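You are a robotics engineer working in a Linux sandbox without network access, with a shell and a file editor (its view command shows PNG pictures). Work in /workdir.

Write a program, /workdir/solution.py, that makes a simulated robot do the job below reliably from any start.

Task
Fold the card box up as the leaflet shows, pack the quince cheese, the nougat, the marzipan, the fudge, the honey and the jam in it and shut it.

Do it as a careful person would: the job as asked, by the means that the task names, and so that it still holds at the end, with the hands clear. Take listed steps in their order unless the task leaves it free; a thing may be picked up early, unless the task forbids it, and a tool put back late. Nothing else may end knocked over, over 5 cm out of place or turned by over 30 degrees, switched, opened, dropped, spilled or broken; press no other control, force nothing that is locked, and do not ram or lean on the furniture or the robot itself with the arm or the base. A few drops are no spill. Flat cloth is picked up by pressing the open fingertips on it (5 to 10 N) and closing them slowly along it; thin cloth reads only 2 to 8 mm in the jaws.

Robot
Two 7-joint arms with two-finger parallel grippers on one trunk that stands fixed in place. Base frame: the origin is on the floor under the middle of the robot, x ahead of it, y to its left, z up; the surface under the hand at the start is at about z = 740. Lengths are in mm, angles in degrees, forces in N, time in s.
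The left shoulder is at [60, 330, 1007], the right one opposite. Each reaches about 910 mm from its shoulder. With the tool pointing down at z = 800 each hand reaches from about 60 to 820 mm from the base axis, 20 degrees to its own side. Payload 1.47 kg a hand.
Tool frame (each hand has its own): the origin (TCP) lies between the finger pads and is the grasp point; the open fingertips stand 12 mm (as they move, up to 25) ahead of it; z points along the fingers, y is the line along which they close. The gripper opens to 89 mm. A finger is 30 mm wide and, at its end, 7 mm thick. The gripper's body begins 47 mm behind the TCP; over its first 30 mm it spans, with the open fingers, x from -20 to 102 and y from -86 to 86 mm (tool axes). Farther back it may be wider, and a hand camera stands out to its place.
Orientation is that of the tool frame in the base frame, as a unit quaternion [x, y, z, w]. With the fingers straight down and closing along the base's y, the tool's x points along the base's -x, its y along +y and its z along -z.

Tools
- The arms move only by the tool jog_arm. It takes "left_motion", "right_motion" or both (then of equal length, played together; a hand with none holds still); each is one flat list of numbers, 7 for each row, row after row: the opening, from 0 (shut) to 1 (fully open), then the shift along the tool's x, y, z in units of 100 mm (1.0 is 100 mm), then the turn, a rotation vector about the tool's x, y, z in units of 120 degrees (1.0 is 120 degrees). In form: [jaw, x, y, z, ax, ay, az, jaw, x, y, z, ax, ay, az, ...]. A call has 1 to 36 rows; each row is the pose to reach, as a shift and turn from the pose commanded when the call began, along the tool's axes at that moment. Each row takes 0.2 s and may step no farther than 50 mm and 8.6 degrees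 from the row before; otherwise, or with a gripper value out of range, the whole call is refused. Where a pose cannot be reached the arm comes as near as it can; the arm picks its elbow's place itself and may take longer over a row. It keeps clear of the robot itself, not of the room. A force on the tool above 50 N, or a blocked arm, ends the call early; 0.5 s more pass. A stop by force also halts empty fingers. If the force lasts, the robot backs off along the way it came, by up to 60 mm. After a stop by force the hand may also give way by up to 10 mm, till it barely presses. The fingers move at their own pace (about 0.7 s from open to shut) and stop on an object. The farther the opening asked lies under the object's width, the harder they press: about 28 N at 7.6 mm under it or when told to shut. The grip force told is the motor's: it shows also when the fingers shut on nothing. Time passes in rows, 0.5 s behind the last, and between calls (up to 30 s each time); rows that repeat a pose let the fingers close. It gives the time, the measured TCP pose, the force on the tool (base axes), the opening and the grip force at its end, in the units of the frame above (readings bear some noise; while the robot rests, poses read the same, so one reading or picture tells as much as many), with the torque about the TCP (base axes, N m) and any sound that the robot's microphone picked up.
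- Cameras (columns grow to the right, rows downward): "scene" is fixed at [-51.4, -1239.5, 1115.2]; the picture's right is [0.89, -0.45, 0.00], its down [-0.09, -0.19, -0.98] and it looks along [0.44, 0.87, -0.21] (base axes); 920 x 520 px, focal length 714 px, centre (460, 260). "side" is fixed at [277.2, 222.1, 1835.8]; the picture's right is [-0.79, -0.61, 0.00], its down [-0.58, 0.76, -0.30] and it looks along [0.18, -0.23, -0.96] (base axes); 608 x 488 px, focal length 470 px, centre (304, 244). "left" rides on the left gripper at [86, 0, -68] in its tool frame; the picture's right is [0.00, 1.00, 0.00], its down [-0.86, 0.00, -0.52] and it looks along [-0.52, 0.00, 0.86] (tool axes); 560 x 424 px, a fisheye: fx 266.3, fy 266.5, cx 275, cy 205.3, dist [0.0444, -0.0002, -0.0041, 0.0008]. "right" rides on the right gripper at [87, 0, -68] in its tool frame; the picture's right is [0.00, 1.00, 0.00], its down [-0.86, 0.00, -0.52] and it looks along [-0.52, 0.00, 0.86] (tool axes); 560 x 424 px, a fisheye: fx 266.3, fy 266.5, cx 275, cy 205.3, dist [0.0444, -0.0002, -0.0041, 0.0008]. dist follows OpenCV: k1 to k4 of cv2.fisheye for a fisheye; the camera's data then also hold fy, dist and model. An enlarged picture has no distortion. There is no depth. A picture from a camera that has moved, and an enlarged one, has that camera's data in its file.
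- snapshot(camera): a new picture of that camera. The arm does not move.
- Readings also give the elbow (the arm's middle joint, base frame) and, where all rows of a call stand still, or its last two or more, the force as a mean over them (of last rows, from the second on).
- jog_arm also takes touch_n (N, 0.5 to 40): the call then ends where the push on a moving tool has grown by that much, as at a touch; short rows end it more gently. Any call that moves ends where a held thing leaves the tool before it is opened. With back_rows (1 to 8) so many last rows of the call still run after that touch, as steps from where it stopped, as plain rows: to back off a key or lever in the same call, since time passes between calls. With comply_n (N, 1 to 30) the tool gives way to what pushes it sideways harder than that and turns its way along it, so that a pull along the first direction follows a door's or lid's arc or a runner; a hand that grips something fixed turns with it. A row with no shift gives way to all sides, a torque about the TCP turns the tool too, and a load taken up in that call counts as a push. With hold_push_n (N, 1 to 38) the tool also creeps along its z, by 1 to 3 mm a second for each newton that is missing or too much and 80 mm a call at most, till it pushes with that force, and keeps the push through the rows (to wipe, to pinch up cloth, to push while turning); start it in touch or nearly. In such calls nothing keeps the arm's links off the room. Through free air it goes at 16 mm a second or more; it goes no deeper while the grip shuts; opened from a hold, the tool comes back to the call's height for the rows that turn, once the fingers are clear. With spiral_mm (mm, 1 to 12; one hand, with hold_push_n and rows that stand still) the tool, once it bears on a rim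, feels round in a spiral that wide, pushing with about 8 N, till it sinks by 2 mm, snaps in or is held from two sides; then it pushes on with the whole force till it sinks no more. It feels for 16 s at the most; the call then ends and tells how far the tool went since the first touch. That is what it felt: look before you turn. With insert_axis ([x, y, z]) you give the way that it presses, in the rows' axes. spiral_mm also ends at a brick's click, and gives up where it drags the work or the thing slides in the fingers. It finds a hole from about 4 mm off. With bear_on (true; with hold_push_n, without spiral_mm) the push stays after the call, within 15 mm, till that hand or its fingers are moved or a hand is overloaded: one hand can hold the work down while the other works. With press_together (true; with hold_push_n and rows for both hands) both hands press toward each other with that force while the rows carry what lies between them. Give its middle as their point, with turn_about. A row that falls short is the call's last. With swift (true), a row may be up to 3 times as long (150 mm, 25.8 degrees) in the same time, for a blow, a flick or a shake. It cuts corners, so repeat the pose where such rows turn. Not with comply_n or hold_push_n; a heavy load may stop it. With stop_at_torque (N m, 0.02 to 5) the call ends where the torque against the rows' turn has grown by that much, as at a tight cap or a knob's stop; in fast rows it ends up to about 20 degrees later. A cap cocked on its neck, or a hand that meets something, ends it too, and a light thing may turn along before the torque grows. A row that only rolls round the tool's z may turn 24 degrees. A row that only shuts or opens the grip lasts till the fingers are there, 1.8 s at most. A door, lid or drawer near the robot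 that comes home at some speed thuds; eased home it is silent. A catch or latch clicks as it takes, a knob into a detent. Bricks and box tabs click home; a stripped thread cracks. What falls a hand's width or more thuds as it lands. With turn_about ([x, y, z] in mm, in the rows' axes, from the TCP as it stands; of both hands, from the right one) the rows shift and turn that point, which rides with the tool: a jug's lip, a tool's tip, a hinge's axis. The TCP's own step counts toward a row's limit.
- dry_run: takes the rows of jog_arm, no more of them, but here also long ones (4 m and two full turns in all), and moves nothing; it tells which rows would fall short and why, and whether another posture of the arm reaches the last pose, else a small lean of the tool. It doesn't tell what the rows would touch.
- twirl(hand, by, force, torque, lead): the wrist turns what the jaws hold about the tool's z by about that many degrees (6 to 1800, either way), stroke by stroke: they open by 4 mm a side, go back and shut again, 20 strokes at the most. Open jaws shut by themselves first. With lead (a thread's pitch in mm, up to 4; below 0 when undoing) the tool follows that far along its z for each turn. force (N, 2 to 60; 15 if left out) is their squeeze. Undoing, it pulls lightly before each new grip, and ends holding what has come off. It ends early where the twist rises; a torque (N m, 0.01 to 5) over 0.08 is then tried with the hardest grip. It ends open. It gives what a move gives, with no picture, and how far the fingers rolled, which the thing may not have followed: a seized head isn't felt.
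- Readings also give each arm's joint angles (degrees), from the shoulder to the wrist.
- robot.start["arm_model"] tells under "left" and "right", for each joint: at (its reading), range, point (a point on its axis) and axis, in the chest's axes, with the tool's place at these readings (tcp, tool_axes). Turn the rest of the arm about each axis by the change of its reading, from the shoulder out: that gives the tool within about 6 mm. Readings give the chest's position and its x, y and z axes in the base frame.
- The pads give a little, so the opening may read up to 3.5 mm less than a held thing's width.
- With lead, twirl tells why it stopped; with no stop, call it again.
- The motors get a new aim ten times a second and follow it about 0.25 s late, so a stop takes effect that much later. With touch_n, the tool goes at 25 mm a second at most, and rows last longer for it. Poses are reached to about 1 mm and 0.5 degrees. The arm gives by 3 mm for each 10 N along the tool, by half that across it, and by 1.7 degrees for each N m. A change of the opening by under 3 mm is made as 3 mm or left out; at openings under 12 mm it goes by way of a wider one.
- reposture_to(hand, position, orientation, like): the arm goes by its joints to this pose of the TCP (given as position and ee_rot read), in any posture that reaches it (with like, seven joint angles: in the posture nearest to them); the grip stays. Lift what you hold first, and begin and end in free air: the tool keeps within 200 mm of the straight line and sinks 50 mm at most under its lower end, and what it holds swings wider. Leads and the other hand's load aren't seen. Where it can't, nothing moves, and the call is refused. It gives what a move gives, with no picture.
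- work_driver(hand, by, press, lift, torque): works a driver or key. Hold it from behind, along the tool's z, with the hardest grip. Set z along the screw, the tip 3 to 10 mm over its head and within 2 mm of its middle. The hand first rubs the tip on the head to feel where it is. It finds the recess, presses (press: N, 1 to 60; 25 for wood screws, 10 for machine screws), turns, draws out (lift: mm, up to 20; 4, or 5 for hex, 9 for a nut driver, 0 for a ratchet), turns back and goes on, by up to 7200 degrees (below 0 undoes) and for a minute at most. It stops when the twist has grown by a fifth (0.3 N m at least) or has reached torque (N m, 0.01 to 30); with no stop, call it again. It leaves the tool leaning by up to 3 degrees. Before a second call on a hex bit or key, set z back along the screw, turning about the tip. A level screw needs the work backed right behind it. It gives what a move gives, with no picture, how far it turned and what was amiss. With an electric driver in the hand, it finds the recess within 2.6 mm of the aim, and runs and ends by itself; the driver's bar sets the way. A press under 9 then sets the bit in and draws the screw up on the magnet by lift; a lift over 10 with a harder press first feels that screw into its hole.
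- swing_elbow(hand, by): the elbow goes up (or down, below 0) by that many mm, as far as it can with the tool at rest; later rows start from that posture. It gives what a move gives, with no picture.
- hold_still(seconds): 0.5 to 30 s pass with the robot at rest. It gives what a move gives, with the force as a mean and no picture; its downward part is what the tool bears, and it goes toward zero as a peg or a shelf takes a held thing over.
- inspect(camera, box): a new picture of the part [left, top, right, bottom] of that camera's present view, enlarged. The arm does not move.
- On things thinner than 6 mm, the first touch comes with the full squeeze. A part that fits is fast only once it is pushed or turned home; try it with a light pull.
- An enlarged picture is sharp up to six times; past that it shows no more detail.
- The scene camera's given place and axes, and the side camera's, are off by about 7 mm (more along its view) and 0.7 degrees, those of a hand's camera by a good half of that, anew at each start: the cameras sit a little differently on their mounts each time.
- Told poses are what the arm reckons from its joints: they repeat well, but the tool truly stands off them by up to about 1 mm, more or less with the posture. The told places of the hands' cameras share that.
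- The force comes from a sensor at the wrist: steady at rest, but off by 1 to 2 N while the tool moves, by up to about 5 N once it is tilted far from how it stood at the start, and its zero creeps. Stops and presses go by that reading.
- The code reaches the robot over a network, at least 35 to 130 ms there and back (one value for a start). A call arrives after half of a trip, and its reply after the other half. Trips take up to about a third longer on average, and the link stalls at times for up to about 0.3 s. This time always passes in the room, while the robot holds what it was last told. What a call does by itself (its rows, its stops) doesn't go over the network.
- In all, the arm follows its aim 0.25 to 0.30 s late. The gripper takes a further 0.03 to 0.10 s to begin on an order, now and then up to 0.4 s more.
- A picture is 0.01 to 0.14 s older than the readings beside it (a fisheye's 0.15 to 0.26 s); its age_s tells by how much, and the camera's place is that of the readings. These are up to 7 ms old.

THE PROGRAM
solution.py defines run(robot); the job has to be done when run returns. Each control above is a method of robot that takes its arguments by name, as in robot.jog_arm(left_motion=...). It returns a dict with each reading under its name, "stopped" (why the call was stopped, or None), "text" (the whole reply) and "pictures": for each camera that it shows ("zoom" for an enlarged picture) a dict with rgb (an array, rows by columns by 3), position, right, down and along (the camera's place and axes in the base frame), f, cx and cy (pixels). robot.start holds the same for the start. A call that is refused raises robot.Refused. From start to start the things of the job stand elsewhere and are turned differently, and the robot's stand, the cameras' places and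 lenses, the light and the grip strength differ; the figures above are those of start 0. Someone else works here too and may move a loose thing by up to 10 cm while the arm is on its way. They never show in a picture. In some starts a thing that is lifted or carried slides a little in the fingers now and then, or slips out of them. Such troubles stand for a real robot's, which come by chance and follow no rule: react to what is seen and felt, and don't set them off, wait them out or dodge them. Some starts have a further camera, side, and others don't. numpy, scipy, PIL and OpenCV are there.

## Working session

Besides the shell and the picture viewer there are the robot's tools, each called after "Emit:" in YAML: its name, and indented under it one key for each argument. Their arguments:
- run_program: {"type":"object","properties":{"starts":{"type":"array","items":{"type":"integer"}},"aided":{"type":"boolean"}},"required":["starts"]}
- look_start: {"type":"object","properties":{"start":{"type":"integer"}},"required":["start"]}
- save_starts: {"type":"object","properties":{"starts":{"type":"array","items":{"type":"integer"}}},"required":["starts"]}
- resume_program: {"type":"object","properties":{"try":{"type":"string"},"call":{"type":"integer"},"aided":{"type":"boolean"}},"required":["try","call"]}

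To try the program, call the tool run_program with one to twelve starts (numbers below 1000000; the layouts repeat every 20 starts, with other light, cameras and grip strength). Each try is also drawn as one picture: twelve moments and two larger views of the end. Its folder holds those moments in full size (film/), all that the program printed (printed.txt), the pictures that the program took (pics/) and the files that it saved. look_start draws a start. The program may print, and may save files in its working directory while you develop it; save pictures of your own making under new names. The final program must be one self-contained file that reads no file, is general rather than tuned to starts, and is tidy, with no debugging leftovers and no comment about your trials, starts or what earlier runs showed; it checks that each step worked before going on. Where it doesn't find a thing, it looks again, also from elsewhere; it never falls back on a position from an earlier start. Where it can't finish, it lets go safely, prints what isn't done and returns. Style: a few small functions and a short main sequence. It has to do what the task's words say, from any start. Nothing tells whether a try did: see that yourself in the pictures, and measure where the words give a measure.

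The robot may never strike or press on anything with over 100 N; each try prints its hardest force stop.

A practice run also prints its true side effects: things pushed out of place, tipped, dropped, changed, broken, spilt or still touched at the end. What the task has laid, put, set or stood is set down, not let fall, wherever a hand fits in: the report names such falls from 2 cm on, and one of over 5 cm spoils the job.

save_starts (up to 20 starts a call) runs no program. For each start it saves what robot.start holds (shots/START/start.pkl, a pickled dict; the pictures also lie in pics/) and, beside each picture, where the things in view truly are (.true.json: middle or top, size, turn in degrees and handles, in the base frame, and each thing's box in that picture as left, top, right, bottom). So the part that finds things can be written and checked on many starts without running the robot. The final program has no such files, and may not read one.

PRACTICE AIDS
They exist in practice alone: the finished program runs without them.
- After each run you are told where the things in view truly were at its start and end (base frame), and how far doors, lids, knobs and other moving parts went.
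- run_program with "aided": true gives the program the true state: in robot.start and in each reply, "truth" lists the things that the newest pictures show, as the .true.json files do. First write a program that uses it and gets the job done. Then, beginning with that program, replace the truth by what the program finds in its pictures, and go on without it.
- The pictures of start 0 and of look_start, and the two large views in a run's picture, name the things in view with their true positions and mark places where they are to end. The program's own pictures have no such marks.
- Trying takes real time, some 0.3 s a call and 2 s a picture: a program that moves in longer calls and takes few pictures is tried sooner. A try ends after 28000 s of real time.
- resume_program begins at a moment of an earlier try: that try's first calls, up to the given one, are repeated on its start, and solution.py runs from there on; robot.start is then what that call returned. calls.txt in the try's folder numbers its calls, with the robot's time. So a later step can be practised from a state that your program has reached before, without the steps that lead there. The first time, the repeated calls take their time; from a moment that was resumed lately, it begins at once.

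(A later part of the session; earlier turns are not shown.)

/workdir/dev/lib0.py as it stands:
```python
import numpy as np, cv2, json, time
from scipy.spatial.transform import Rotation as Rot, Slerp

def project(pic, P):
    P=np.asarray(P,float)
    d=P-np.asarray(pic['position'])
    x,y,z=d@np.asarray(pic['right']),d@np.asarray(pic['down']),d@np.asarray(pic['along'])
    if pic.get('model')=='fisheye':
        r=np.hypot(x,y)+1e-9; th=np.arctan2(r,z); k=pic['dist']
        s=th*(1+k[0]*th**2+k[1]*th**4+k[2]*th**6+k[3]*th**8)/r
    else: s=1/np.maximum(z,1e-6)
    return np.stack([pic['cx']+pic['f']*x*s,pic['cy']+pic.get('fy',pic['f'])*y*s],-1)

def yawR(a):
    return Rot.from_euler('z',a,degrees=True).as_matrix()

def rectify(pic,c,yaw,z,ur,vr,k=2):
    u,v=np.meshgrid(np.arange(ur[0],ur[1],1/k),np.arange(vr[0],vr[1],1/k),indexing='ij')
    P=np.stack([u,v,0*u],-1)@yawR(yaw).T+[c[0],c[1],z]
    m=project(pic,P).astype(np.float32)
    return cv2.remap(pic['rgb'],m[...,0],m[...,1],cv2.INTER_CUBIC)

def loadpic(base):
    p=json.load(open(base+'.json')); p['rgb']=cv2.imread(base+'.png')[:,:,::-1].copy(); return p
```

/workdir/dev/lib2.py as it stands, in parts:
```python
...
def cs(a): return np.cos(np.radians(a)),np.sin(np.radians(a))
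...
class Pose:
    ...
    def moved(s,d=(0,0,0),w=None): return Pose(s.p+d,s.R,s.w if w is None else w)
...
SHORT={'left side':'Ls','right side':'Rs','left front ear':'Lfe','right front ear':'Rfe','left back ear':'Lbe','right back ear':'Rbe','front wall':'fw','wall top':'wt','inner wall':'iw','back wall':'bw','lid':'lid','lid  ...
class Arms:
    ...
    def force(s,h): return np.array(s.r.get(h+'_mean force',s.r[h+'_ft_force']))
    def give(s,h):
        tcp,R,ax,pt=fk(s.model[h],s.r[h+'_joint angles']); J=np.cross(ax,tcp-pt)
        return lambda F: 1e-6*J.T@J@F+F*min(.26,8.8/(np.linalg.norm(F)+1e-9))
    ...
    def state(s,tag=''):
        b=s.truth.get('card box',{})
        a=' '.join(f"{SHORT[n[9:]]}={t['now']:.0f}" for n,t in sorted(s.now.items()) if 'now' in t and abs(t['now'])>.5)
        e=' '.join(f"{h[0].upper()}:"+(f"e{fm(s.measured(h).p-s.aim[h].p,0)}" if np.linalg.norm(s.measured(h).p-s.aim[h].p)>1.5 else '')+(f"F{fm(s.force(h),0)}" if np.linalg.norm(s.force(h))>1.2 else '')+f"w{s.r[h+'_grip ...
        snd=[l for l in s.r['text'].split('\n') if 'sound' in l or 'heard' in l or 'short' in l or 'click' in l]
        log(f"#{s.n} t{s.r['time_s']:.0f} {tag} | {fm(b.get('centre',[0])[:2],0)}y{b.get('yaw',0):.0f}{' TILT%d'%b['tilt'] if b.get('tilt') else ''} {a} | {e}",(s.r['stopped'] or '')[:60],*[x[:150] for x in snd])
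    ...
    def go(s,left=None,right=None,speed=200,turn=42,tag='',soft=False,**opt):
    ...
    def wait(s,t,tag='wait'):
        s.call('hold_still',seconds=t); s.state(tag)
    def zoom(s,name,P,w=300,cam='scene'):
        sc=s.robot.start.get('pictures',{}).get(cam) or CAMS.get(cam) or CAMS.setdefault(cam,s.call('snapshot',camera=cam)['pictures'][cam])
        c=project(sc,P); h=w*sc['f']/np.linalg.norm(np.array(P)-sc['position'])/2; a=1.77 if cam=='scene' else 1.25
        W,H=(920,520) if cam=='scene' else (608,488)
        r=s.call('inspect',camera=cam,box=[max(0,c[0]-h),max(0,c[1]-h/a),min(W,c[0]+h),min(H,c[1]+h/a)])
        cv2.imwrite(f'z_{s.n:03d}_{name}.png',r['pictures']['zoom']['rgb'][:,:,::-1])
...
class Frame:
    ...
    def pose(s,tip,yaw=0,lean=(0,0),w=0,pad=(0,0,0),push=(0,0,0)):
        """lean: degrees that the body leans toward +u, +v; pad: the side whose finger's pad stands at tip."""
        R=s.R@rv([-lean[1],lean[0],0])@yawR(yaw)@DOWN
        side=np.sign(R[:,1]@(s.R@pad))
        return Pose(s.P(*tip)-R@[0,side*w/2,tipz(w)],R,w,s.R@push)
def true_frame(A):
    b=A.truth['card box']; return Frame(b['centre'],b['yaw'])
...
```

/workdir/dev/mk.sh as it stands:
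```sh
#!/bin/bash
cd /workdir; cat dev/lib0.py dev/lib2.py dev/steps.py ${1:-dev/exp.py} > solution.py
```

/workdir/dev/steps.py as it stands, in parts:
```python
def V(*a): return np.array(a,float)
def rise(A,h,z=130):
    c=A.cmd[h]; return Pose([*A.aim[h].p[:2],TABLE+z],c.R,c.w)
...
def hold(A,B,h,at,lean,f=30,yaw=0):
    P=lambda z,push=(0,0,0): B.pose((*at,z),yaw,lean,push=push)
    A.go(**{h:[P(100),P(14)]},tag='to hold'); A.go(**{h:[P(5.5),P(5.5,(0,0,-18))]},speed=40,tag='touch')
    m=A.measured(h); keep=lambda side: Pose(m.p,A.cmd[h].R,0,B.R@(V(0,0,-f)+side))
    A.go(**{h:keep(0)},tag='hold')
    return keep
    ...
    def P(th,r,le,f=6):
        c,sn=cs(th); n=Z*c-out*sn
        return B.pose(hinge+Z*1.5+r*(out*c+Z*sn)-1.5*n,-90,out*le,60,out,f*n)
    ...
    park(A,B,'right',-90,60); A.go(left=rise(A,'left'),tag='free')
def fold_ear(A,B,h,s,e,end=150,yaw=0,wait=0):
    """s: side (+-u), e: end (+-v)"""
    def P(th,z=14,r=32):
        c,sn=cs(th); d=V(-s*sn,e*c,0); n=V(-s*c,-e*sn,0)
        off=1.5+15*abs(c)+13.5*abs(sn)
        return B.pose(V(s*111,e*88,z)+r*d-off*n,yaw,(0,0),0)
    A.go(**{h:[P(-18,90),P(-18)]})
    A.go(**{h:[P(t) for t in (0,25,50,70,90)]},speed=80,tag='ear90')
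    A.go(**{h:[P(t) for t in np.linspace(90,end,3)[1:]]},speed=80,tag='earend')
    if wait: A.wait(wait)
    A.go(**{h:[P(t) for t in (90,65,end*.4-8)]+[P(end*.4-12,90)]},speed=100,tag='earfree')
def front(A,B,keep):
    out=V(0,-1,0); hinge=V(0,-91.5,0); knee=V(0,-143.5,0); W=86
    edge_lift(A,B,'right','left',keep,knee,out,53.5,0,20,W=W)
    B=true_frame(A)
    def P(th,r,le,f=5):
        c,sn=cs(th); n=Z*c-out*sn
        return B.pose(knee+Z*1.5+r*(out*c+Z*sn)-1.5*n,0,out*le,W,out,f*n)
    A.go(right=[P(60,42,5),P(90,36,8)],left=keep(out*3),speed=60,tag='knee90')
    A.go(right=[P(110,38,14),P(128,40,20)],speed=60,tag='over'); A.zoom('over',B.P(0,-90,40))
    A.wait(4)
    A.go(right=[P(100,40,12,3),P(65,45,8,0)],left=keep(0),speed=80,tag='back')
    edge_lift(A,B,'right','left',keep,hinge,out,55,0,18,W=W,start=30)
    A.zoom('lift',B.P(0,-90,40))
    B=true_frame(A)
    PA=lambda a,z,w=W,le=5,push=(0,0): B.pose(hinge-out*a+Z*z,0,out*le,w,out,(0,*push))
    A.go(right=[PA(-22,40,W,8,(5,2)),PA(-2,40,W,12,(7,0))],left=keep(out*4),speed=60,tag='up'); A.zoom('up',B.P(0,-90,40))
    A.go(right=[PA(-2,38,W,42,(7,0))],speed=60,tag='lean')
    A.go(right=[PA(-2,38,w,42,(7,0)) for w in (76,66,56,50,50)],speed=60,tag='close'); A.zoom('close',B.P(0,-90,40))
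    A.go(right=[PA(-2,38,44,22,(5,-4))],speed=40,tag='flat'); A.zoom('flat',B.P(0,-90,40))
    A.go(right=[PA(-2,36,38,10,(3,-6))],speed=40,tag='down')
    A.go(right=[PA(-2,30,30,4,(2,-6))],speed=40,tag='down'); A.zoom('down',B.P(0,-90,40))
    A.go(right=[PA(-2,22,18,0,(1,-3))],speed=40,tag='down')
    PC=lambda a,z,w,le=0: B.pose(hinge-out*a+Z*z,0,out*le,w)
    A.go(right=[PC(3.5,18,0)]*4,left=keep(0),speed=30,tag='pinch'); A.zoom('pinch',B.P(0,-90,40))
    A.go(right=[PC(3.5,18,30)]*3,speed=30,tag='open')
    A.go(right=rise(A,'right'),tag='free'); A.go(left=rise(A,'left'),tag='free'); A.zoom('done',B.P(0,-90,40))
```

Emit:
resume_program:
  try: "020_start11"
  call: 22
  aided: true

```text
start 11: the program ran to its end; ended at 103 s after 30 calls; force stops 1, the hardest at 50 N; side effects: sweets box is still touched; sweets box front is still touched; picture: runs/028_start11/film.png
truly, at the start (base frame, mm): card box middle [422.0, 18.0, 741.0], turned -1.0 degrees; quince cheese middle [314.0, 449.0, 750.0], turned 50.0 degrees; card box inside top [422.0, 19.0, 743.0], turned -1.0 degrees; nougat middle [455.0, 439.0, 749.0], turned 58.0 degrees; marzipan middle [617.0, 451.0, 749.0], turned -80.0 degrees; fudge middle [296.0, -303.0, 750.0], turned 82.0 degrees; honey middle [452.0, -295.0, 751.0], turned 9.0 degrees; jam middle [675.0, -236.0, 751.0], turned -145.0 degrees; card box inner wall middle [419.0, -157.0, 741.0], turned to -0.0 degrees (shut 90.0, open 0.0); card box wall top middle [420.0, -129.0, 741.0], turned to -0.0 degrees (shut 90.0, open 0.0); card box front wall middle [420.0, -100.0, 741.0], turned to -0.0 degrees (shut 90.0, open 0.0); card box lid middle [426.0, 247.0, 741.0], turned to 0.0 degrees (shut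 90.0, open 0.0); card box back wall middle [424.0, 135.0, 741.0], turned to -0.0 degrees (shut 90.0, open 0.0); card box right front ear middle [552.0, -102.0, 741.0], turned to -0.0 degrees (shut 90.0, open 0.0); card box left lid wing middle [304.0, 252.0, 741.0], turned to 0.0 degrees (shut 90.0, open 0.0); card box right lid wing middle [548.0, 248.0, 741.0], turned to 0.0 degrees (shut 90.0, open 0.0)
truly, at the end (base frame, mm): card box middle [419.0, 43.0, 742.0], turned 0.0 degrees; quince cheese middle [314.0, 449.0, 750.0], turned 50.0 degrees; card box inside top [419.0, 45.0, 743.0], turned 0.0 degrees; nougat middle [455.0, 439.0, 749.0], turned 58.0 degrees; marzipan middle [617.0, 451.0, 749.0], turned -80.0 degrees; fudge middle [296.0, -303.0, 750.0], turned 82.0 degrees; honey middle [452.0, -295.0, 751.0], turned 9.0 degrees; jam middle [675.0, -236.0, 751.0], turned -145.0 degrees; card box inner wall middle [420.0, -51.0, 811.0], turned to 63.1 degrees (shut 90.0, open 0.0); card box wall top middle [420.0, -69.0, 792.0], turned to 9.9 degrees (shut 90.0, open 0.0); card box front wall middle [420.0, -58.0, 765.0], turned to 66.3 degrees (shut 90.0, open 0.0); card box back wall middle [419.0, 161.0, 742.0], turned to 0.1 degrees (shut 90.0, open 0.0); card box left front ear middle [331.0, -50.0, 776.0], turned to 79.6 degrees (shut 90.0, open 0.0); card box right front ear middle [508.0, -50.0, 775.0], turned to 79.7 degrees (shut 90.0, open 0.0); card box right side middle [535.0, 44.0, 766.0], turned to 69.7 degrees (shut 90.0, open 0.0); card box left side middle [304.0, 43.0, 766.0], turned to 69.4 degrees (shut 90.0, open 0.0)
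truly, parts that move: card box inner wall turns from 90 (shut) to 0 (open) degrees: -0 at the start, -0 to 109.8 on the way, 63.1 at the end; card box wall top turns from 90 (shut) to 0 (open) degrees: -0 at the start, -0 to 28.2 on the way, 9.9 at the end; card box front wall turns from 90 (shut) to 0 (open) degrees: -0 at the start, -0 to 88.2 on the way, 66.3 at the end; card box lid turns from 90 (shut) to 0 (open) degrees: 0 at the start, 0 to 0 on the way, -0 at the end; card box back wall turns from 90 (shut) to 0 (open) degrees: -0 at the start, -0 to 0.1 on the way, 0.1 at the end; card box right front ear turns from 90 (shut) to 0 (open) degrees: -0 at the start, -1.4 to 114 on the way, 79.7 at the end; card box left lid wing turns from 90 (shut) to 0 (open) degrees: 0 at the start, 0 to 0 on the way, 0 at the end; card box right lid wing turns from 90 (shut) to 0 (open) degrees: 0 at the start, 0 to 0 on the way, 0 at the end
```

```bash
cd /workdir; dev/rep
```

```text
#3 t61 touch | (420,18)y0 Ls=78 Rbe=-1 Rs=79 | L:e(0,1,-1)F(0,1,11)w0 R:e(-2,0,0)w0 
#4 t62 hold | (420,18)y0 Ls=78 Rbe=-1 Rs=79 | L:F(-4,1,30)w0 R:e(-2,0,0)w0 
#5 t65  | (420,18)y0 Ls=78 Rbe=-1 Rfe=-1 Rs=79 | L:F(-3,1,30)w0 R:w0 
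#6 t67 ear90 | (420,18)y0 Rbe=-1 Rfe=89 Rs=91 | L:F(-3,1,30)w0 R:e(-1,-0,1)w0 
#7 t68 earend | (420,18)y0 Rbe=-1 Rfe=114 Rs=85 | L:F(-3,1,30)w0 R:w0 
#8 t71 earfree | (420,18)y0 Ls=78 Rbe=-1 Rfe=56 Rs=72 | L:F(-3,1,30)w0 R:e(-2,1,1)w0 
#9 t73  | (420,18)y0 Ls=78 Rbe=-1 Rs=72 | L:F(-3,0,29)w0 R:e(-2,-0,-0)w0 
#10 t75 ear90 | (420,18)y0 Lfe=88 Ls=90 Rbe=-1 | L:F(-3,1,29)w0 R:w0 
#11 t76 earend | (420,18)y0 Lfe=113 Ls=84 Rbe=-1 | L:F(-3,1,30)w0 R:w0 
#12 t78 earfree | (420,18)y0 Lfe=56 Ls=78 Rbe=-1 Rs=72 | L:F(-3,1,30)w0 R:e(-1,-1,-1)w0 
#13 t80 to edge | (420,18)y0 Lfe=56 Rbe=-1 Rfe=56 | L:F(-3,0,29)w0 R:w86 
#14 t82 load | (420,18)y0 Lfe=56 Rbe=-1 Rfe=56 | L:F(-0,13,28)w0 R:e(0,2,-1)F(3,-18,0)w89 
#15 t84 lift | (420,18)y0 iw=18 Lfe=56 Rbe=-1 Rfe=56 wt=28 | L:F(-1,6,28)w0 R:F(1,-10,5)w89 
#16 t86 knee90 | (420,18)y0 iw=79 Lfe=56 Rbe=-1 Rfe=56 wt=21 | L:F(-1,4,27)w0 R:e(-1,2,1)F(0,-2,3)w87 
#17 t87 over | (420,18)y0 fw=4 iw=109 Lfe=72 Rbe=-1 Rfe=72 wt=25 | L:F(-2,4,28)w0 R:F(1,-4,2)w87 
#20 t92 wait | (420,18)y0 fw=4 iw=110 Lfe=72 Rbe=-1 Rfe=72 wt=24 | L:F(-1,4,28)w0 R:F(1,-4,2)w87 
#21 t94 back | (420,18)y0 fw=1 iw=62 Lfe=56 Rbe=-1 Rfe=56 wt=11 | L:F(-1,1,27)w0 R:w86 
#22 t95 to edge | (420,18)y0 iw=66 Lfe=56 Rbe=-1 Rfe=56 wt=11 | L:F(-2,1,27)w0 R:w86 
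#23 t96 load | (420,18)y0 iw=76 Lfe=56 Rbe=-1 Rfe=56 wt=13 | L:F(-1,14,30)w0 R:F(2,-20,2)w89 
#24 t99 lift | (420,18)y0 fw=43 iw=64 Lfe=64 Rbe=-1 Rfe=64 wt=14 | L:F(-2,6,28)w0 R:F(1,-9,3)w89 
#26 t100 up | (420,18)y0 fw=88 iw=54 Lfe=98 Rbe=-1 Rfe=97 wt=8 | L:F(-1,4,28)w0 R:e(-1,2,2)F(-1,-5,3)w88 
#28 t102 lean | (420,18)y0 fw=88 iw=53 Lfe=96 Rbe=-1 Rfe=95 wt=8 | L:F(-1,5,28)w0 R:e(-2,2,-1)F(-2,-5,-4)w87 
#29 t103 close | (419,43)y0 fw=66 iw=63 Lfe=79 Ls=70 Rfe=80 Rs=70 wt=10 | L:F(-1,1,4)w0 R:e(-2,13,3)F(0,-2,-1)w57 stopped in row 3 (left hand): the force on the tool passed i
ABORT close
/workdir/runs/028_start11 4
```

View /workdir/tmp/m.png

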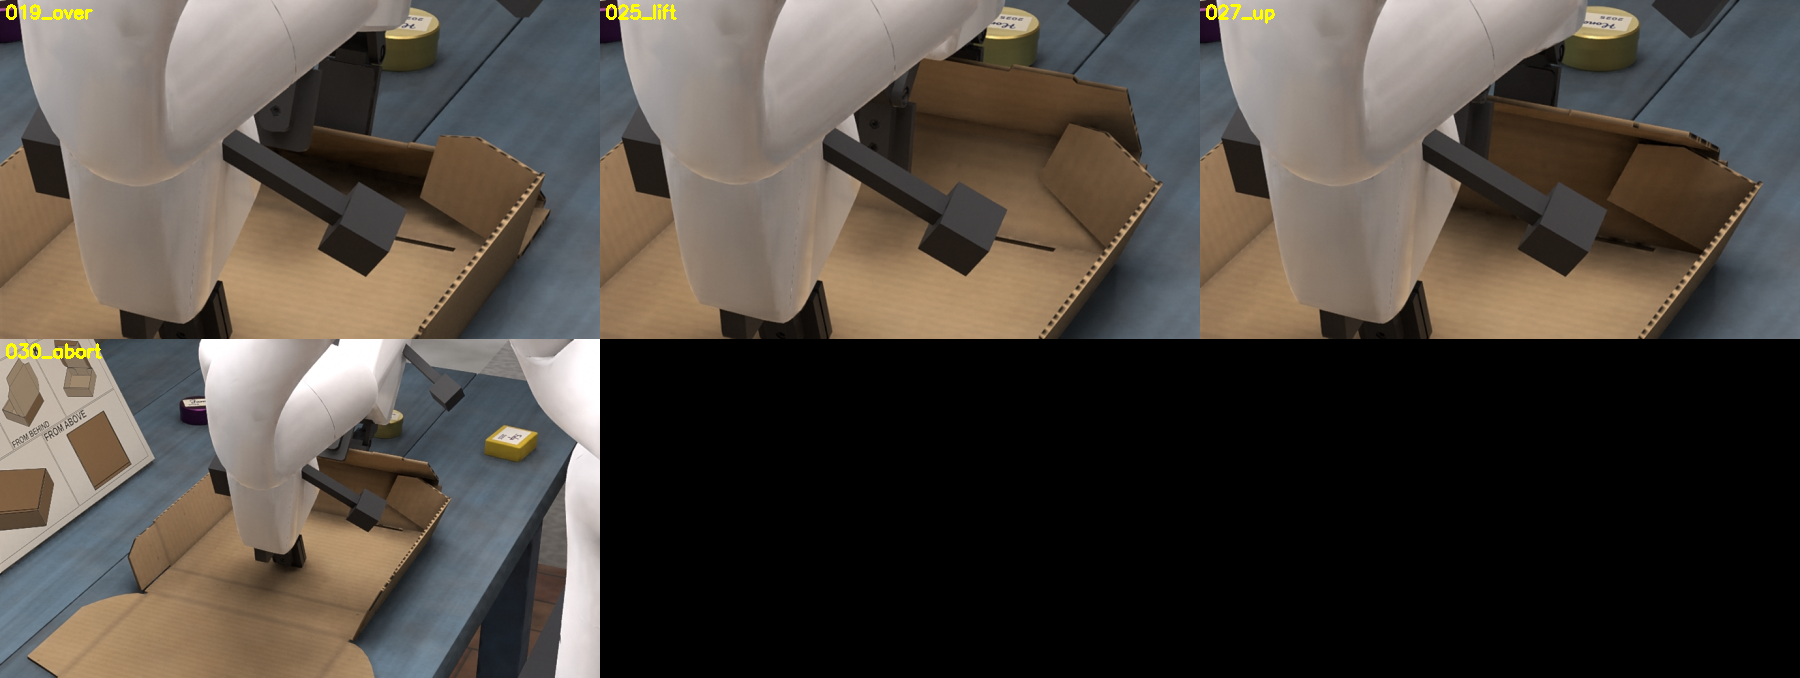

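```bash
cd /workdir; cat runs/028_start11/calls.txt | tail -8 | cut -c1-100; cat > dev/exp.py <<'E'
def main(A):
    B=true_frame(A); out=V(0,-1,0); hinge=V(0,-91.5,0); W=86
    A.cmd['right']=A.cmd['right'].moved(A.give('right')(-A.force('right')),W)
    PA=lambda a,z,w=W,le=5,push=(0,0): B.pose(hinge-out*a+Z*z,0,out*le,w,out,(0,*push))
    A.go(right=[PA(-2,44,W,le,(6,0)) for le in (20,32,45,58)],speed=60,tag='lean')
    A.go(right=[PA(-2,44,w,58,(6,0)) for w in (76,66,56,46,46)],speed=60,tag='close'); A.zoom('close',B.P(0,-90,40))
    A.go(right=[PA(-2,44,46,40,(5,-2)),PA(-2,42,44,24,(5,-4))],speed=40,tag='flat'); A.zoom('flat',B.P(0,-90,40))
    A.go(right=[PA(-2,38,38,12,(3,-6))],speed=40,tag='down')
    A.go(right=[PA(-2,30,30,4,(2,-6))],speed=40,tag='down'); A.zoom('down',B.P(0,-90,40))
    A.go(right=[PA(-2,22,18,0,(1,-3))],speed=40,tag='down')
    PC=lambda a,z,w,le=0: B.pose(hinge-out*a+Z*z,0,out*le,w)
    A.go(right=[PC(3.5,18,0)]*4,speed=30,tag='pinch'); A.zoom('pinch',B.P(0,-90,40))
    A.go(right=[PC(3.5,18,30)]*3,speed=30,tag='open')
    A.go(right=rise(A,'right'),tag='free'); A.go(left=rise(A,'left'),tag='free'); A.zoom('done',B.P(0,-90,40))
E
dev/mk.sh
```

```text
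45 96.4 s jog_arm
46 98.6 s jog_arm
47 98.6 s inspect
48 100.1 s jog_arm
49 100.2 s inspect
50 101.7 s jog_arm
51 102.8 s jog_arm
52 102.9 s inspect
```

Emit:
resume_program:
  try: "028_start11"
  call: 48
  aided: true

```text
start 11: the program ran to its end; ended at 108 s after 9 calls; force stops 1, the hardest at 55 N; side effects: sweets box is still touched; sweets box front is still touched; sweets box inner is still touched; picture: runs/029_start11/film.png
truly, at the start (base frame, mm): card box middle [422.0, 18.0, 741.0], turned -1.0 degrees; quince cheese middle [314.0, 449.0, 750.0], turned 50.0 degrees; card box inside top [422.0, 19.0, 743.0], turned -1.0 degrees; nougat middle [455.0, 439.0, 749.0], turned 58.0 degrees; marzipan middle [617.0, 451.0, 749.0], turned -80.0 degrees; fudge middle [296.0, -303.0, 750.0], turned 82.0 degrees; honey middle [452.0, -295.0, 751.0], turned 9.0 degrees; jam middle [675.0, -236.0, 751.0], turned -145.0 degrees; card box inner wall middle [419.0, -157.0, 741.0], turned to -0.0 degrees (shut 90.0, open 0.0); card box wall top middle [420.0, -129.0, 741.0], turned to -0.0 degrees (shut 90.0, open 0.0); card box front wall middle [420.0, -100.0, 741.0], turned to -0.0 degrees (shut 90.0, open 0.0); card box lid middle [426.0, 247.0, 741.0], turned to 0.0 degrees (shut 90.0, open 0.0); card box back wall middle [424.0, 135.0, 741.0], turned to -0.0 degrees (shut 90.0, open 0.0); card box right front ear middle [552.0, -102.0, 741.0], turned to -0.0 degrees (shut 90.0, open 0.0); card box left lid wing middle [304.0, 252.0, 741.0], turned to 0.0 degrees (shut 90.0, open 0.0); card box right lid wing middle [548.0, 248.0, 741.0], turned to 0.0 degrees (shut 90.0, open 0.0)
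truly, at the end (base frame, mm): card box middle [422.0, 23.0, 746.0], turned 0.0 degrees; quince cheese middle [314.0, 449.0, 750.0], turned 50.0 degrees; card box inside top [422.0, 25.0, 747.0], turned 0.0 degrees; nougat middle [455.0, 439.0, 749.0], turned 58.0 degrees; marzipan middle [617.0, 451.0, 749.0], turned -80.0 degrees; fudge middle [296.0, -303.0, 750.0], turned 82.0 degrees; honey middle [452.0, -295.0, 751.0], turned 9.0 degrees; jam middle [675.0, -236.0, 751.0], turned -145.0 degrees; card box wall top middle [422.0, -62.0, 804.0], turned to 10.2 degrees (shut 90.0, open 0.0); card box inner wall middle [422.0, -36.0, 810.0], turned to 66.8 degrees (shut 90.0, open 0.0); card box front wall middle [422.0, -66.0, 775.0], turned to 93.6 degrees (shut 90.0, open 0.0); card box back wall middle [423.0, 140.0, 741.0], turned to 2.5 degrees (shut 90.0, open 0.0); card box right front ear middle [507.0, -57.0, 781.0], turned to 104.1 degrees (shut 90.0, open 0.0); card box left front ear middle [336.0, -56.0, 781.0], turned to 103.9 degrees (shut 90.0, open 0.0); card box right back ear middle [537.0, 140.0, 765.0], turned to -1.4 degrees (shut 90.0, open 0.0); card box left back ear middle [310.0, 141.0, 765.0], turned to 0.0 degrees (shut 90.0, open 0.0)
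truly, parts that move: card box inner wall turns from 90 (shut) to 0 (open) degrees: -0 at the start, -0 to 109.8 on the way, 66.8 at the end; card box wall top turns from 90 (shut) to 0 (open) degrees: -0 at the start, -0 to 28.2 on the way, 10.2 at the end; card box front wall turns from 90 (shut) to 0 (open) degrees: -0 at the start, -0 to 95.6 on the way, 93.6 at the end; card box lid turns from 90 (shut) to 0 (open) degrees: 0 at the start, 0 to 0 on the way, -0 at the end; card box back wall turns from 90 (shut) to 0 (open) degrees: -0 at the start, -0 to 2.5 on the way, 2.5 at the end; card box right front ear turns from 90 (shut) to 0 (open) degrees: -0 at the start, -1.4 to 114 on the way, 104.1 at the end; card box left lid wing turns from 90 (shut) to 0 (open) degrees: 0 at the start, 0 to 0 on the way, 0 at the end; card box right lid wing turns from 90 (shut) to 0 (open) degrees: 0 at the start, 0 to 0 on the way, 0 at the end
```

```bash
cd /workdir; dev/rep
```

```text
#1 t102 lean | (420,18)y0 fw=90 iw=53 Lfe=99 Rbe=-1 Rfe=98 wt=8 | L:F(-1,4,28)w0 R:e(0,2,-1)F(-1,-4,-1)w87 
#2 t104 close | (420,18)y0 fw=90 iw=51 Lfe=98 Rbe=-1 Rfe=97 wt=7 | L:F(-1,4,28)w0 R:e(0,2,0)F(0,-3,2)w46 
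#5 t106 flat | (420,18)y0 fw=96 iw=62 Lfe=110 Rbe=-1 Rfe=109 wt=10 | L:F(-1,3,26)w0 R:e(0,5,6)F(-4,-2,19)w46 
#7 t107 down | (420,18)y0 fw=96 iw=68 Lfe=111 Rbe=-1 Rfe=110 wt=8 | L:F(0,3,26)w0 R:e(0,9,14)F(-12,-2,41)w48 
#8 t108 down | (422,22)y-1 TILT2 bw=2 fw=94 iw=67 Lfe=104 Rbe=-1 Rfe=104 wt=10 | L:e(2,2,2)F(-3,7,10)w0 R:e(1,9,18)F(-0,-8,-1)w44 stopped in row 2 (right hand): the force on the tool passed 
ABORT down
/workdir/runs/029_start11 3
```

View /workdir/tmp/m.png

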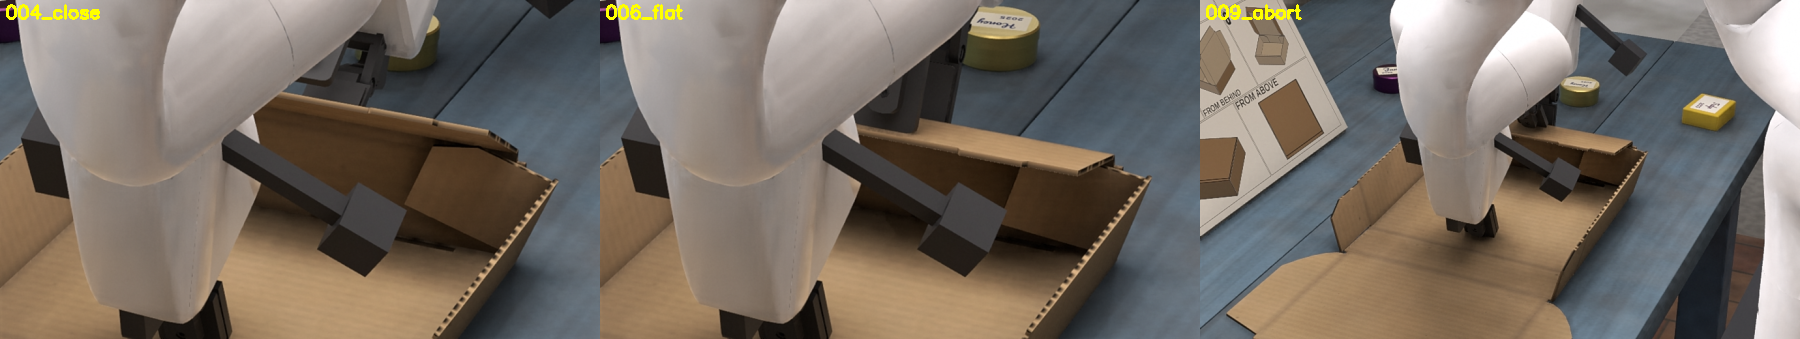

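```bash
cd /workdir; cat > dev/exp.py <<'E'
def main(A):
    B=true_frame(A); out=V(0,-1,0); hinge=V(0,-91.5,0); W=86
    A.cmd['right']=A.cmd['right'].moved(A.give('right')(-A.force('right')),W)
    PA=lambda a,z,w=W,le=5,push=(0,0): B.pose(hinge-out*a+Z*z,0,out*le,w,out,(0,*push))
    def S(a,aB,zB,le,push=(3,0)): return PA(a,zB-(aB-a)*np.tan(np.radians(le)),(aB-a)/cs(le)[0],le,push)
    A.go(right=[PA(-24,40,W,8,(5,2)),PA(-8,42,W,20,(5,0))],speed=60,tag='up')
    A.go(right=[PA(-8,44,W,le,(4,0)) for le in (32,45,58)],speed=60,tag='lean')
    A.go(right=[PA(-8,44,w,58,(4,0)) for w in (76,68,68)],speed=60,tag='close'); A.zoom('close',B.P(0,-90,40))
    A.go(right=[S(-8,32,82,44)],speed=40,tag='150')
    A.go(right=[S(-8,34,70,33,(3,-2))],speed=40,tag='165')
    A.go(right=[S(-8,33,60,24,(2,-5))],speed=40,tag='180'); A.zoom('flat',B.P(0,-90,40))
    A.go(right=[S(-6,30,50,14,(2,-6))],speed=40,tag='195')
    A.go(right=[S(-4,24,38,4,(2,-6))],speed=40,tag='220'); A.zoom('down',B.P(0,-90,40))
    A.go(right=[S(-2,14,24,0,(1,-3))],speed=40,tag='250')
    PC=lambda a,z,w,le=0: B.pose(hinge-out*a+Z*z,0,out*le,w)
    A.go(right=[PC(3.5,18,0)]*4,speed=30,tag='pinch'); A.zoom('pinch',B.P(0,-90,40))
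    A.go(right=[PC(3.5,18,30)]*3,speed=30,tag='open')
    A.go(right=rise(A,'right'),tag='free'); A.go(left=rise(A,'left'),tag='free'); A.zoom('done',B.P(0,-90,40))
E
dev/mk.sh
```

```text
(no output)
```

Emit:
resume_program:
  try: "028_start11"
  call: 46
  aided: true

```text
start 11: the program ran to its end; ended at 109 s after 12 calls; force stops 1, the hardest at 59 N; side effects: sweets box is still touched; sweets box roll is still touched; sweets box inner is still touched; picture: runs/030_start11/film.png
truly, at the start (base frame, mm): card box middle [422.0, 18.0, 741.0], turned -1.0 degrees; quince cheese middle [314.0, 449.0, 750.0], turned 50.0 degrees; card box inside top [422.0, 19.0, 743.0], turned -1.0 degrees; nougat middle [455.0, 439.0, 749.0], turned 58.0 degrees; marzipan middle [617.0, 451.0, 749.0], turned -80.0 degrees; fudge middle [296.0, -303.0, 750.0], turned 82.0 degrees; honey middle [452.0, -295.0, 751.0], turned 9.0 degrees; jam middle [675.0, -236.0, 751.0], turned -145.0 degrees; card box inner wall middle [419.0, -157.0, 741.0], turned to -0.0 degrees (shut 90.0, open 0.0); card box wall top middle [420.0, -129.0, 741.0], turned to -0.0 degrees (shut 90.0, open 0.0); card box front wall middle [420.0, -100.0, 741.0], turned to -0.0 degrees (shut 90.0, open 0.0); card box lid middle [426.0, 247.0, 741.0], turned to 0.0 degrees (shut 90.0, open 0.0); card box back wall middle [424.0, 135.0, 741.0], turned to -0.0 degrees (shut 90.0, open 0.0); card box right front ear middle [552.0, -102.0, 741.0], turned to -0.0 degrees (shut 90.0, open 0.0); card box left lid wing middle [304.0, 252.0, 741.0], turned to 0.0 degrees (shut 90.0, open 0.0); card box right lid wing middle [548.0, 248.0, 741.0], turned to 0.0 degrees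 (shut 90.0, open 0.0)
truly, at the end (base frame, mm): card box middle [421.0, 22.0, 741.0], turned 0.0 degrees; quince cheese middle [314.0, 449.0, 750.0], turned 50.0 degrees; card box inside top [421.0, 24.0, 743.0], turned 0.0 degrees; nougat middle [455.0, 439.0, 749.0], turned 58.0 degrees; marzipan middle [617.0, 451.0, 749.0], turned -80.0 degrees; fudge middle [296.0, -303.0, 750.0], turned 82.0 degrees; honey middle [452.0, -295.0, 751.0], turned 9.0 degrees; jam middle [675.0, -236.0, 751.0], turned -145.0 degrees; card box inner wall middle [421.0, -37.0, 801.0], turned to 65.7 degrees (shut 90.0, open 0.0); card box wall top middle [421.0, -64.0, 796.0], turned to 13.4 degrees (shut 90.0, open 0.0); card box front wall middle [421.0, -67.0, 767.0], turned to 95.6 degrees (shut 90.0, open 0.0); card box back wall middle [421.0, 139.0, 741.0], turned to 0.0 degrees (shut 90.0, open 0.0); card box right front ear middle [508.0, -54.0, 773.0], turned to 114.9 degrees (shut 90.0, open 0.0); card box left front ear middle [333.0, -54.0, 773.0], turned to 116.1 degrees (shut 90.0, open 0.0); card box right back ear middle [534.0, 139.0, 766.0], turned to -1.4 degrees (shut 90.0, open 0.0); card box left back ear middle [308.0, 138.0, 766.0], turned to 0.0 degrees (shut 90.0, open 0.0)
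truly, parts that move: card box inner wall turns from 90 (shut) to 0 (open) degrees: -0 at the start, -0 to 109.8 on the way, 65.7 at the end; card box wall top turns from 90 (shut) to 0 (open) degrees: -0 at the start, -0 to 28.2 on the way, 13.4 at the end; card box front wall turns from 90 (shut) to 0 (open) degrees: -0 at the start, -0 to 96 on the way, 95.6 at the end; card box lid turns from 90 (shut) to 0 (open) degrees: 0 at the start, 0 to 0 on the way, -0 at the end; card box back wall turns from 90 (shut) to 0 (open) degrees: -0 at the start, -0 to -0 on the way, 0 at the end; card box right front ear turns from 90 (shut) to 0 (open) degrees: -0 at the start, -1.4 to 115.5 on the way, 114.9 at the end; card box left lid wing turns from 90 (shut) to 0 (open) degrees: 0 at the start, 0 to 0 on the way, 0 at the end; card box right lid wing turns from 90 (shut) to 0 (open) degrees: 0 at the start, 0 to 0 on the way, 0 at the end
```

```bash
cd /workdir; dev/rep
```

```text
#1 t100 up | (420,18)y0 fw=80 iw=58 Lfe=86 Rbe=-1 Rfe=86 wt=9 | L:F(-1,6,28)w0 R:e(0,0,2)F(0,-5,1)w87 
#2 t102 lean | (420,18)y0 fw=81 iw=57 Lfe=87 Rbe=-1 Rfe=87 wt=9 | L:F(-1,6,28)w0 R:e(0,1,1)F(-2,-4,0)w87 
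#3 t103 close | (420,18)y0 fw=81 iw=54 Lfe=86 Rbe=-1 Rfe=86 wt=8 | L:F(-1,6,28)w0 R:e(0,1,2)F(-0,-3,1)w69 
#6 t104 150 | (420,18)y0 fw=82 iw=58 Lfe=89 Rbe=-1 Rfe=89 wt=9 | L:F(-1,5,28)w0 R:e(1,1,2)F(1,-1,2)w56 
#7 t105 165 | (420,18)y0 fw=86 iw=63 Lfe=97 Rbe=-1 Rfe=96 wt=9 | L:F(-1,6,28)w0 R:e(0,3,5)F(0,1,10)w52 
#8 t107 180 | (420,18)y0 fw=90 iw=66 Lfe=105 Rbe=-1 Rfe=104 wt=9 | L:F(-0,6,27)w0 R:e(1,7,9)F(-2,7,20)w48 
#10 t108 195 | (420,18)y0 fw=96 iw=69 Lfe=115 Rbe=-1 Rfe=114 wt=8 | L:F(-0,5,27)w0 R:e(1,12,12)F(-5,11,29)w42 
#11 t109 220 | (421,20)y0 fw=96 iw=66 Lfe=117 Rbe=-1 Rfe=116 wt=13 | L:e(1,-0,1)F(-6,5,17)w0 R:e(4,11,23)F(0,-8,10)w30 stopped in row 2 (right hand): the force on the tool passed 
ABORT 220
/workdir/runs/030_start11 3
```

View /workdir/tmp/m.png

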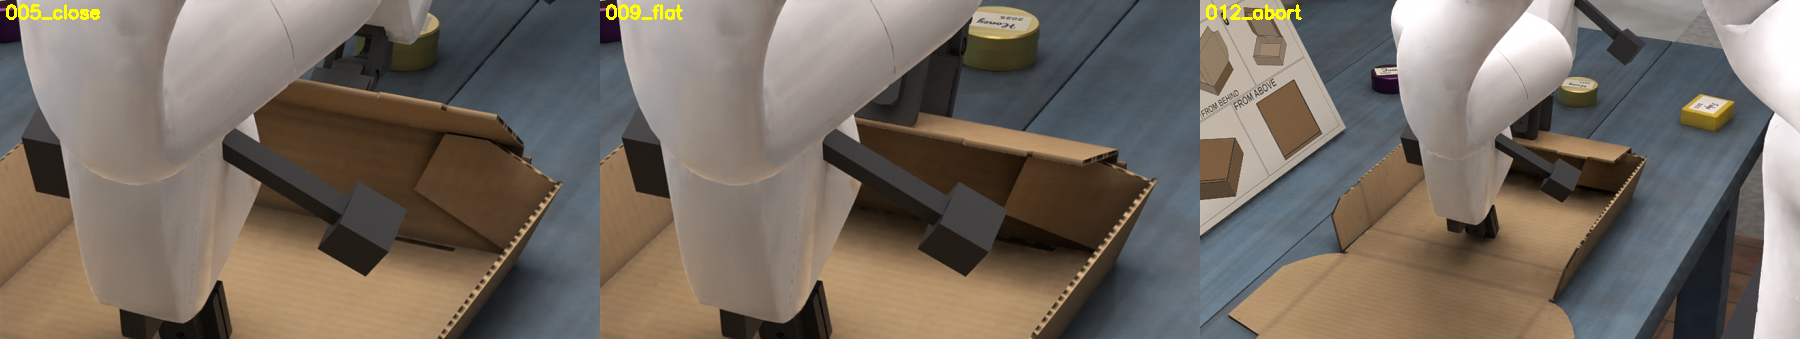

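```bash
cd /workdir; python3 - <<'E'
s=open('dev/steps.py').read()
i=s.index("def fold_ear"); j=s.index("def front")
s=s[:i]+'''def fold_ear(A,B,h,s,e,end=150,yaw=-90,wait=0):
    """s: side (+-u), e: end (+-v)"""
    P=lambda u,v,w,z=20: B.pose((s*u,e*(v+15),z),yaw,(0,0),w,(-s,0,0))
    A.go(**{h:[P(140,113,45,90),P(140,113,45)]})
    A.go(**{h:[P(110,113,45),P(88,106,45),P(86,84,45),P(86,80,35),P(86,78,26)]},speed=80,tag='ear90')
    A.go(**{h:[P(88,88-18.5*np.tan(np.radians(end-90)),23)]},speed=80,tag='earend')
    if wait: A.wait(wait)
    A.go(**{h:[P(86,88,25)]},speed=80,tag='earback')
    A.go(**{h:[P(86,112,25),P(86,112,25)]},speed=60,tag='earoff')
    A.go(**{h:P(86,112,25,90)},tag='earfree')
'''+s[j:]
i=s.index("    PA=lambda a,z,w=W")
s=s[:i]+'''    roll(A,B)
def roll(A,B):
    out=V(0,-1,0); hinge=V(0,-91.5,0); W=86
    PA=lambda a,z,w=W,le=5,push=(0,0): B.pose(hinge-out*a+Z*z,0,out*le,w,out,(0,*push))
    def S(a,aB,zB,le,push=(3,0)): return PA(a,zB-(aB-a)*np.tan(np.radians(le)),(aB-a)/cs(le)[0],le,push)
    A.go(right=[PA(-24,40,W,8,(5,2)),PA(-5,42,W,20,(5,0))],speed=60,tag='up')
    A.go(right=[PA(-5,44,W,le,(4,0)) for le in (32,45,58)],speed=60,tag='lean')
    A.go(right=[PA(-5,44,w,58,(4,0)) for w in (76,68,68)],speed=60,tag='close'); A.zoom('close',B.P(0,-90,40))
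    A.go(right=[S(-5,34,82,44)],speed=40,tag='150')
    A.go(right=[S(-5,36,70,33,(3,-2))],speed=40,tag='165')
    A.go(right=[S(-5,35,60,24,(2,-4))],speed=40,tag='180'); A.zoom('flat',B.P(0,-90,40))
    A.go(right=[S(-4,32,50,14,(2,-5))],speed=40,tag='195')
    A.go(right=[S(-3,25,38,4,(2,-5))],speed=40,tag='220'); A.zoom('down',B.P(0,-90,40))
    A.go(right=[S(-2,16,26,0,(1,-3))],speed=40,tag='250'); A.zoom('down',B.P(0,-90,40))
    PC=lambda a,z,w,le=0: B.pose(hinge-out*a+Z*z,0,out*le,w)
    A.go(right=[PC(3.5,18,0)]*4,speed=30,tag='pinch'); A.zoom('pinch',B.P(0,-90,40))
    A.go(right=[PC(3.5,18,30)]*3,speed=30,tag='open')
    A.go(right=rise(A,'right'),tag='free'); A.go(left=rise(A,'left'),tag='free'); A.zoom('done',B.P(0,-90,40))
'''
open('dev/steps.py','w').write(s)
open('dev/exp.py','w').write('''def main(A):
    B=true_frame(A)
    keep=hold(A,B,'left',(0,60),(0,28),32)
    B=true_frame(A)
    for s in (1,-1): fold_ear(A,B,'right',s,-1,148)
    front(A,true_frame(A),keep)
''')
s=open('dev/lib2.py').read()
s=s.replace("""        a=' '.join(f"{SHORT[n[9:]]}={t['now']:.0f}" for n,t in sorted(s.now.items()) if 'now' in t and abs(t['now'])>.5)""","""        a=' '.join(f"{SHORT[n[9:]]}={t['now']:.0f}" for n,t in sorted(s.now.items()) if 'now' in t and abs(t['now'])>1.5)
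        for k,n in (('Rs','right'),('Ls','left')):
            if 'card box %s side'%n not in s.now and 'card box %s back ear'%n in s.now and abs(s.now['card box %s back ear'%n]['now'])<3:
                q=yawR(-b['yaw'])@(np.array(s.now['card box %s back ear'%n]['centre'])-b['centre']); a+=f' {k}~{np.degrees(np.arctan2(q[2],abs(q[0])-106.5)):.0f}'""")
open('dev/lib2.py','w').write(s)
E
dev/mk.sh; python3 dev/fake.py 11; python3 -c "
import json,glob
for t in json.load(open(glob.glob('/workdir/shots/11/pics/*side.true.json')[0] if glob.glob('/workdir/shots/11/pics/*side.true.json') else glob.glob('/workdir/shots/11/pics/*.true.json')[0]))['things'][:20]:
    if 'ear' in t['name'] or t['name']=='card box': print(t)"
```

```text
time 57.6
{'name': 'card box', 'centre': [422.0, 18.0, 741.0], 'size': [213.0, 183.0, 3.0], 'yaw': -1.0, 'tilt': 0, 'foot_top_z': [740.0, 743.0], 'box': [263, 231, 380, 353]}
{'name': 'card box right front ear', 'centre': [552.0, -102.0, 741.0], 'handles': [[548.0, -125.0, 741.0]], 'moves': 'turns', 'axis': [-1.0, 0.02, 0.0], 'pivot': [553.0, -73.0, 741.0], 'now': -0.0, 'shut_open': [90.0, 0.0], 'box': [333, 207, 365, 230]}
```

Emit:
resume_program:
  try: "020_start11"
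  call: 22
  aided: true

```text
start 11: the program ran to its end; ended at 112 s after 41 calls; force stops 1, the hardest at 59 N; side effects: sweets box is still touched; sweets box front is still touched; sweets box roll is still touched; sweets box inner is still touched; picture: runs/031_start11/film.png
truly, at the start (base frame, mm): card box middle [422.0, 18.0, 741.0], turned -1.0 degrees; quince cheese middle [314.0, 449.0, 750.0], turned 50.0 degrees; card box inside top [422.0, 19.0, 743.0], turned -1.0 degrees; nougat middle [455.0, 439.0, 749.0], turned 58.0 degrees; marzipan middle [617.0, 451.0, 749.0], turned -80.0 degrees; fudge middle [296.0, -303.0, 750.0], turned 82.0 degrees; honey middle [452.0, -295.0, 751.0], turned 9.0 degrees; jam middle [675.0, -236.0, 751.0], turned -145.0 degrees; card box inner wall middle [419.0, -157.0, 741.0], turned to -0.0 degrees (shut 90.0, open 0.0); card box wall top middle [420.0, -129.0, 741.0], turned to -0.0 degrees (shut 90.0, open 0.0); card box front wall middle [420.0, -100.0, 741.0], turned to -0.0 degrees (shut 90.0, open 0.0); card box lid middle [426.0, 247.0, 741.0], turned to 0.0 degrees (shut 90.0, open 0.0); card box back wall middle [424.0, 135.0, 741.0], turned to -0.0 degrees (shut 90.0, open 0.0); card box right front ear middle [552.0, -102.0, 741.0], turned to -0.0 degrees (shut 90.0, open 0.0); card box left lid wing middle [304.0, 252.0, 741.0], turned to 0.0 degrees (shut 90.0, open 0.0); card box right lid wing middle [548.0, 248.0, 741.0], turned to 0.0 degrees (shut 90.0, open 0.0)
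truly, at the end (base frame, mm): card box middle [422.0, 20.0, 741.0], turned 0.0 degrees; quince cheese middle [314.0, 449.0, 750.0], turned 50.0 degrees; card box inside top [422.0, 22.0, 743.0], turned 0.0 degrees; nougat middle [455.0, 439.0, 749.0], turned 58.0 degrees; marzipan middle [617.0, 451.0, 749.0], turned -80.0 degrees; fudge middle [296.0, -303.0, 750.0], turned 82.0 degrees; honey middle [452.0, -295.0, 751.0], turned 9.0 degrees; jam middle [675.0, -236.0, 751.0], turned -145.0 degrees; card box wall top middle [422.0, -70.0, 796.0], turned to 7.7 degrees (shut 90.0, open 0.0); card box inner wall middle [422.0, -45.0, 793.0], turned to 94.3 degrees (shut 90.0, open 0.0); card box front wall middle [422.0, -71.0, 767.0], turned to 91.2 degrees (shut 90.0, open 0.0); card box back wall middle [422.0, 137.0, 742.0], turned to 0.0 degrees (shut 90.0, open 0.0); card box left front ear middle [340.0, -66.0, 772.0], turned to 94.8 degrees (shut 90.0, open 0.0); card box right front ear middle [504.0, -65.0, 772.0], turned to 94.8 degrees (shut 90.0, open 0.0); card box left back ear middle [311.0, 137.0, 767.0], turned to 0.0 degrees (shut 90.0, open 0.0); card box right back ear middle [533.0, 137.0, 767.0], turned to -1.4 degrees (shut 90.0, open 0.0)
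truly, parts that move: card box inner wall turns from 90 (shut) to 0 (open) degrees: -0 at the start, -0 to 110.1 on the way, 94.3 at the end; card box wall top turns from 90 (shut) to 0 (open) degrees: -0 at the start, -0 to 27.7 on the way, 7.7 at the end; card box front wall turns from 90 (shut) to 0 (open) degrees: -0 at the start, -0 to 91.4 on the way, 91.2 at the end; card box lid turns from 90 (shut) to 0 (open) degrees: 0 at the start, 0 to 0 on the way, -0 at the end; card box back wall turns from 90 (shut) to 0 (open) degrees: -0 at the start, -0 to -0 on the way, 0 at the end; card box right front ear turns from 90 (shut) to 0 (open) degrees: -0 at the start, -1.4 to 149.3 on the way, 94.8 at the end; card box left lid wing turns from 90 (shut) to 0 (open) degrees: 0 at the start, 0 to 0 on the way, 0 at the end; card box right lid wing turns from 90 (shut) to 0 (open) degrees: 0 at the start, 0 to 0 on the way, 0 at the end
```

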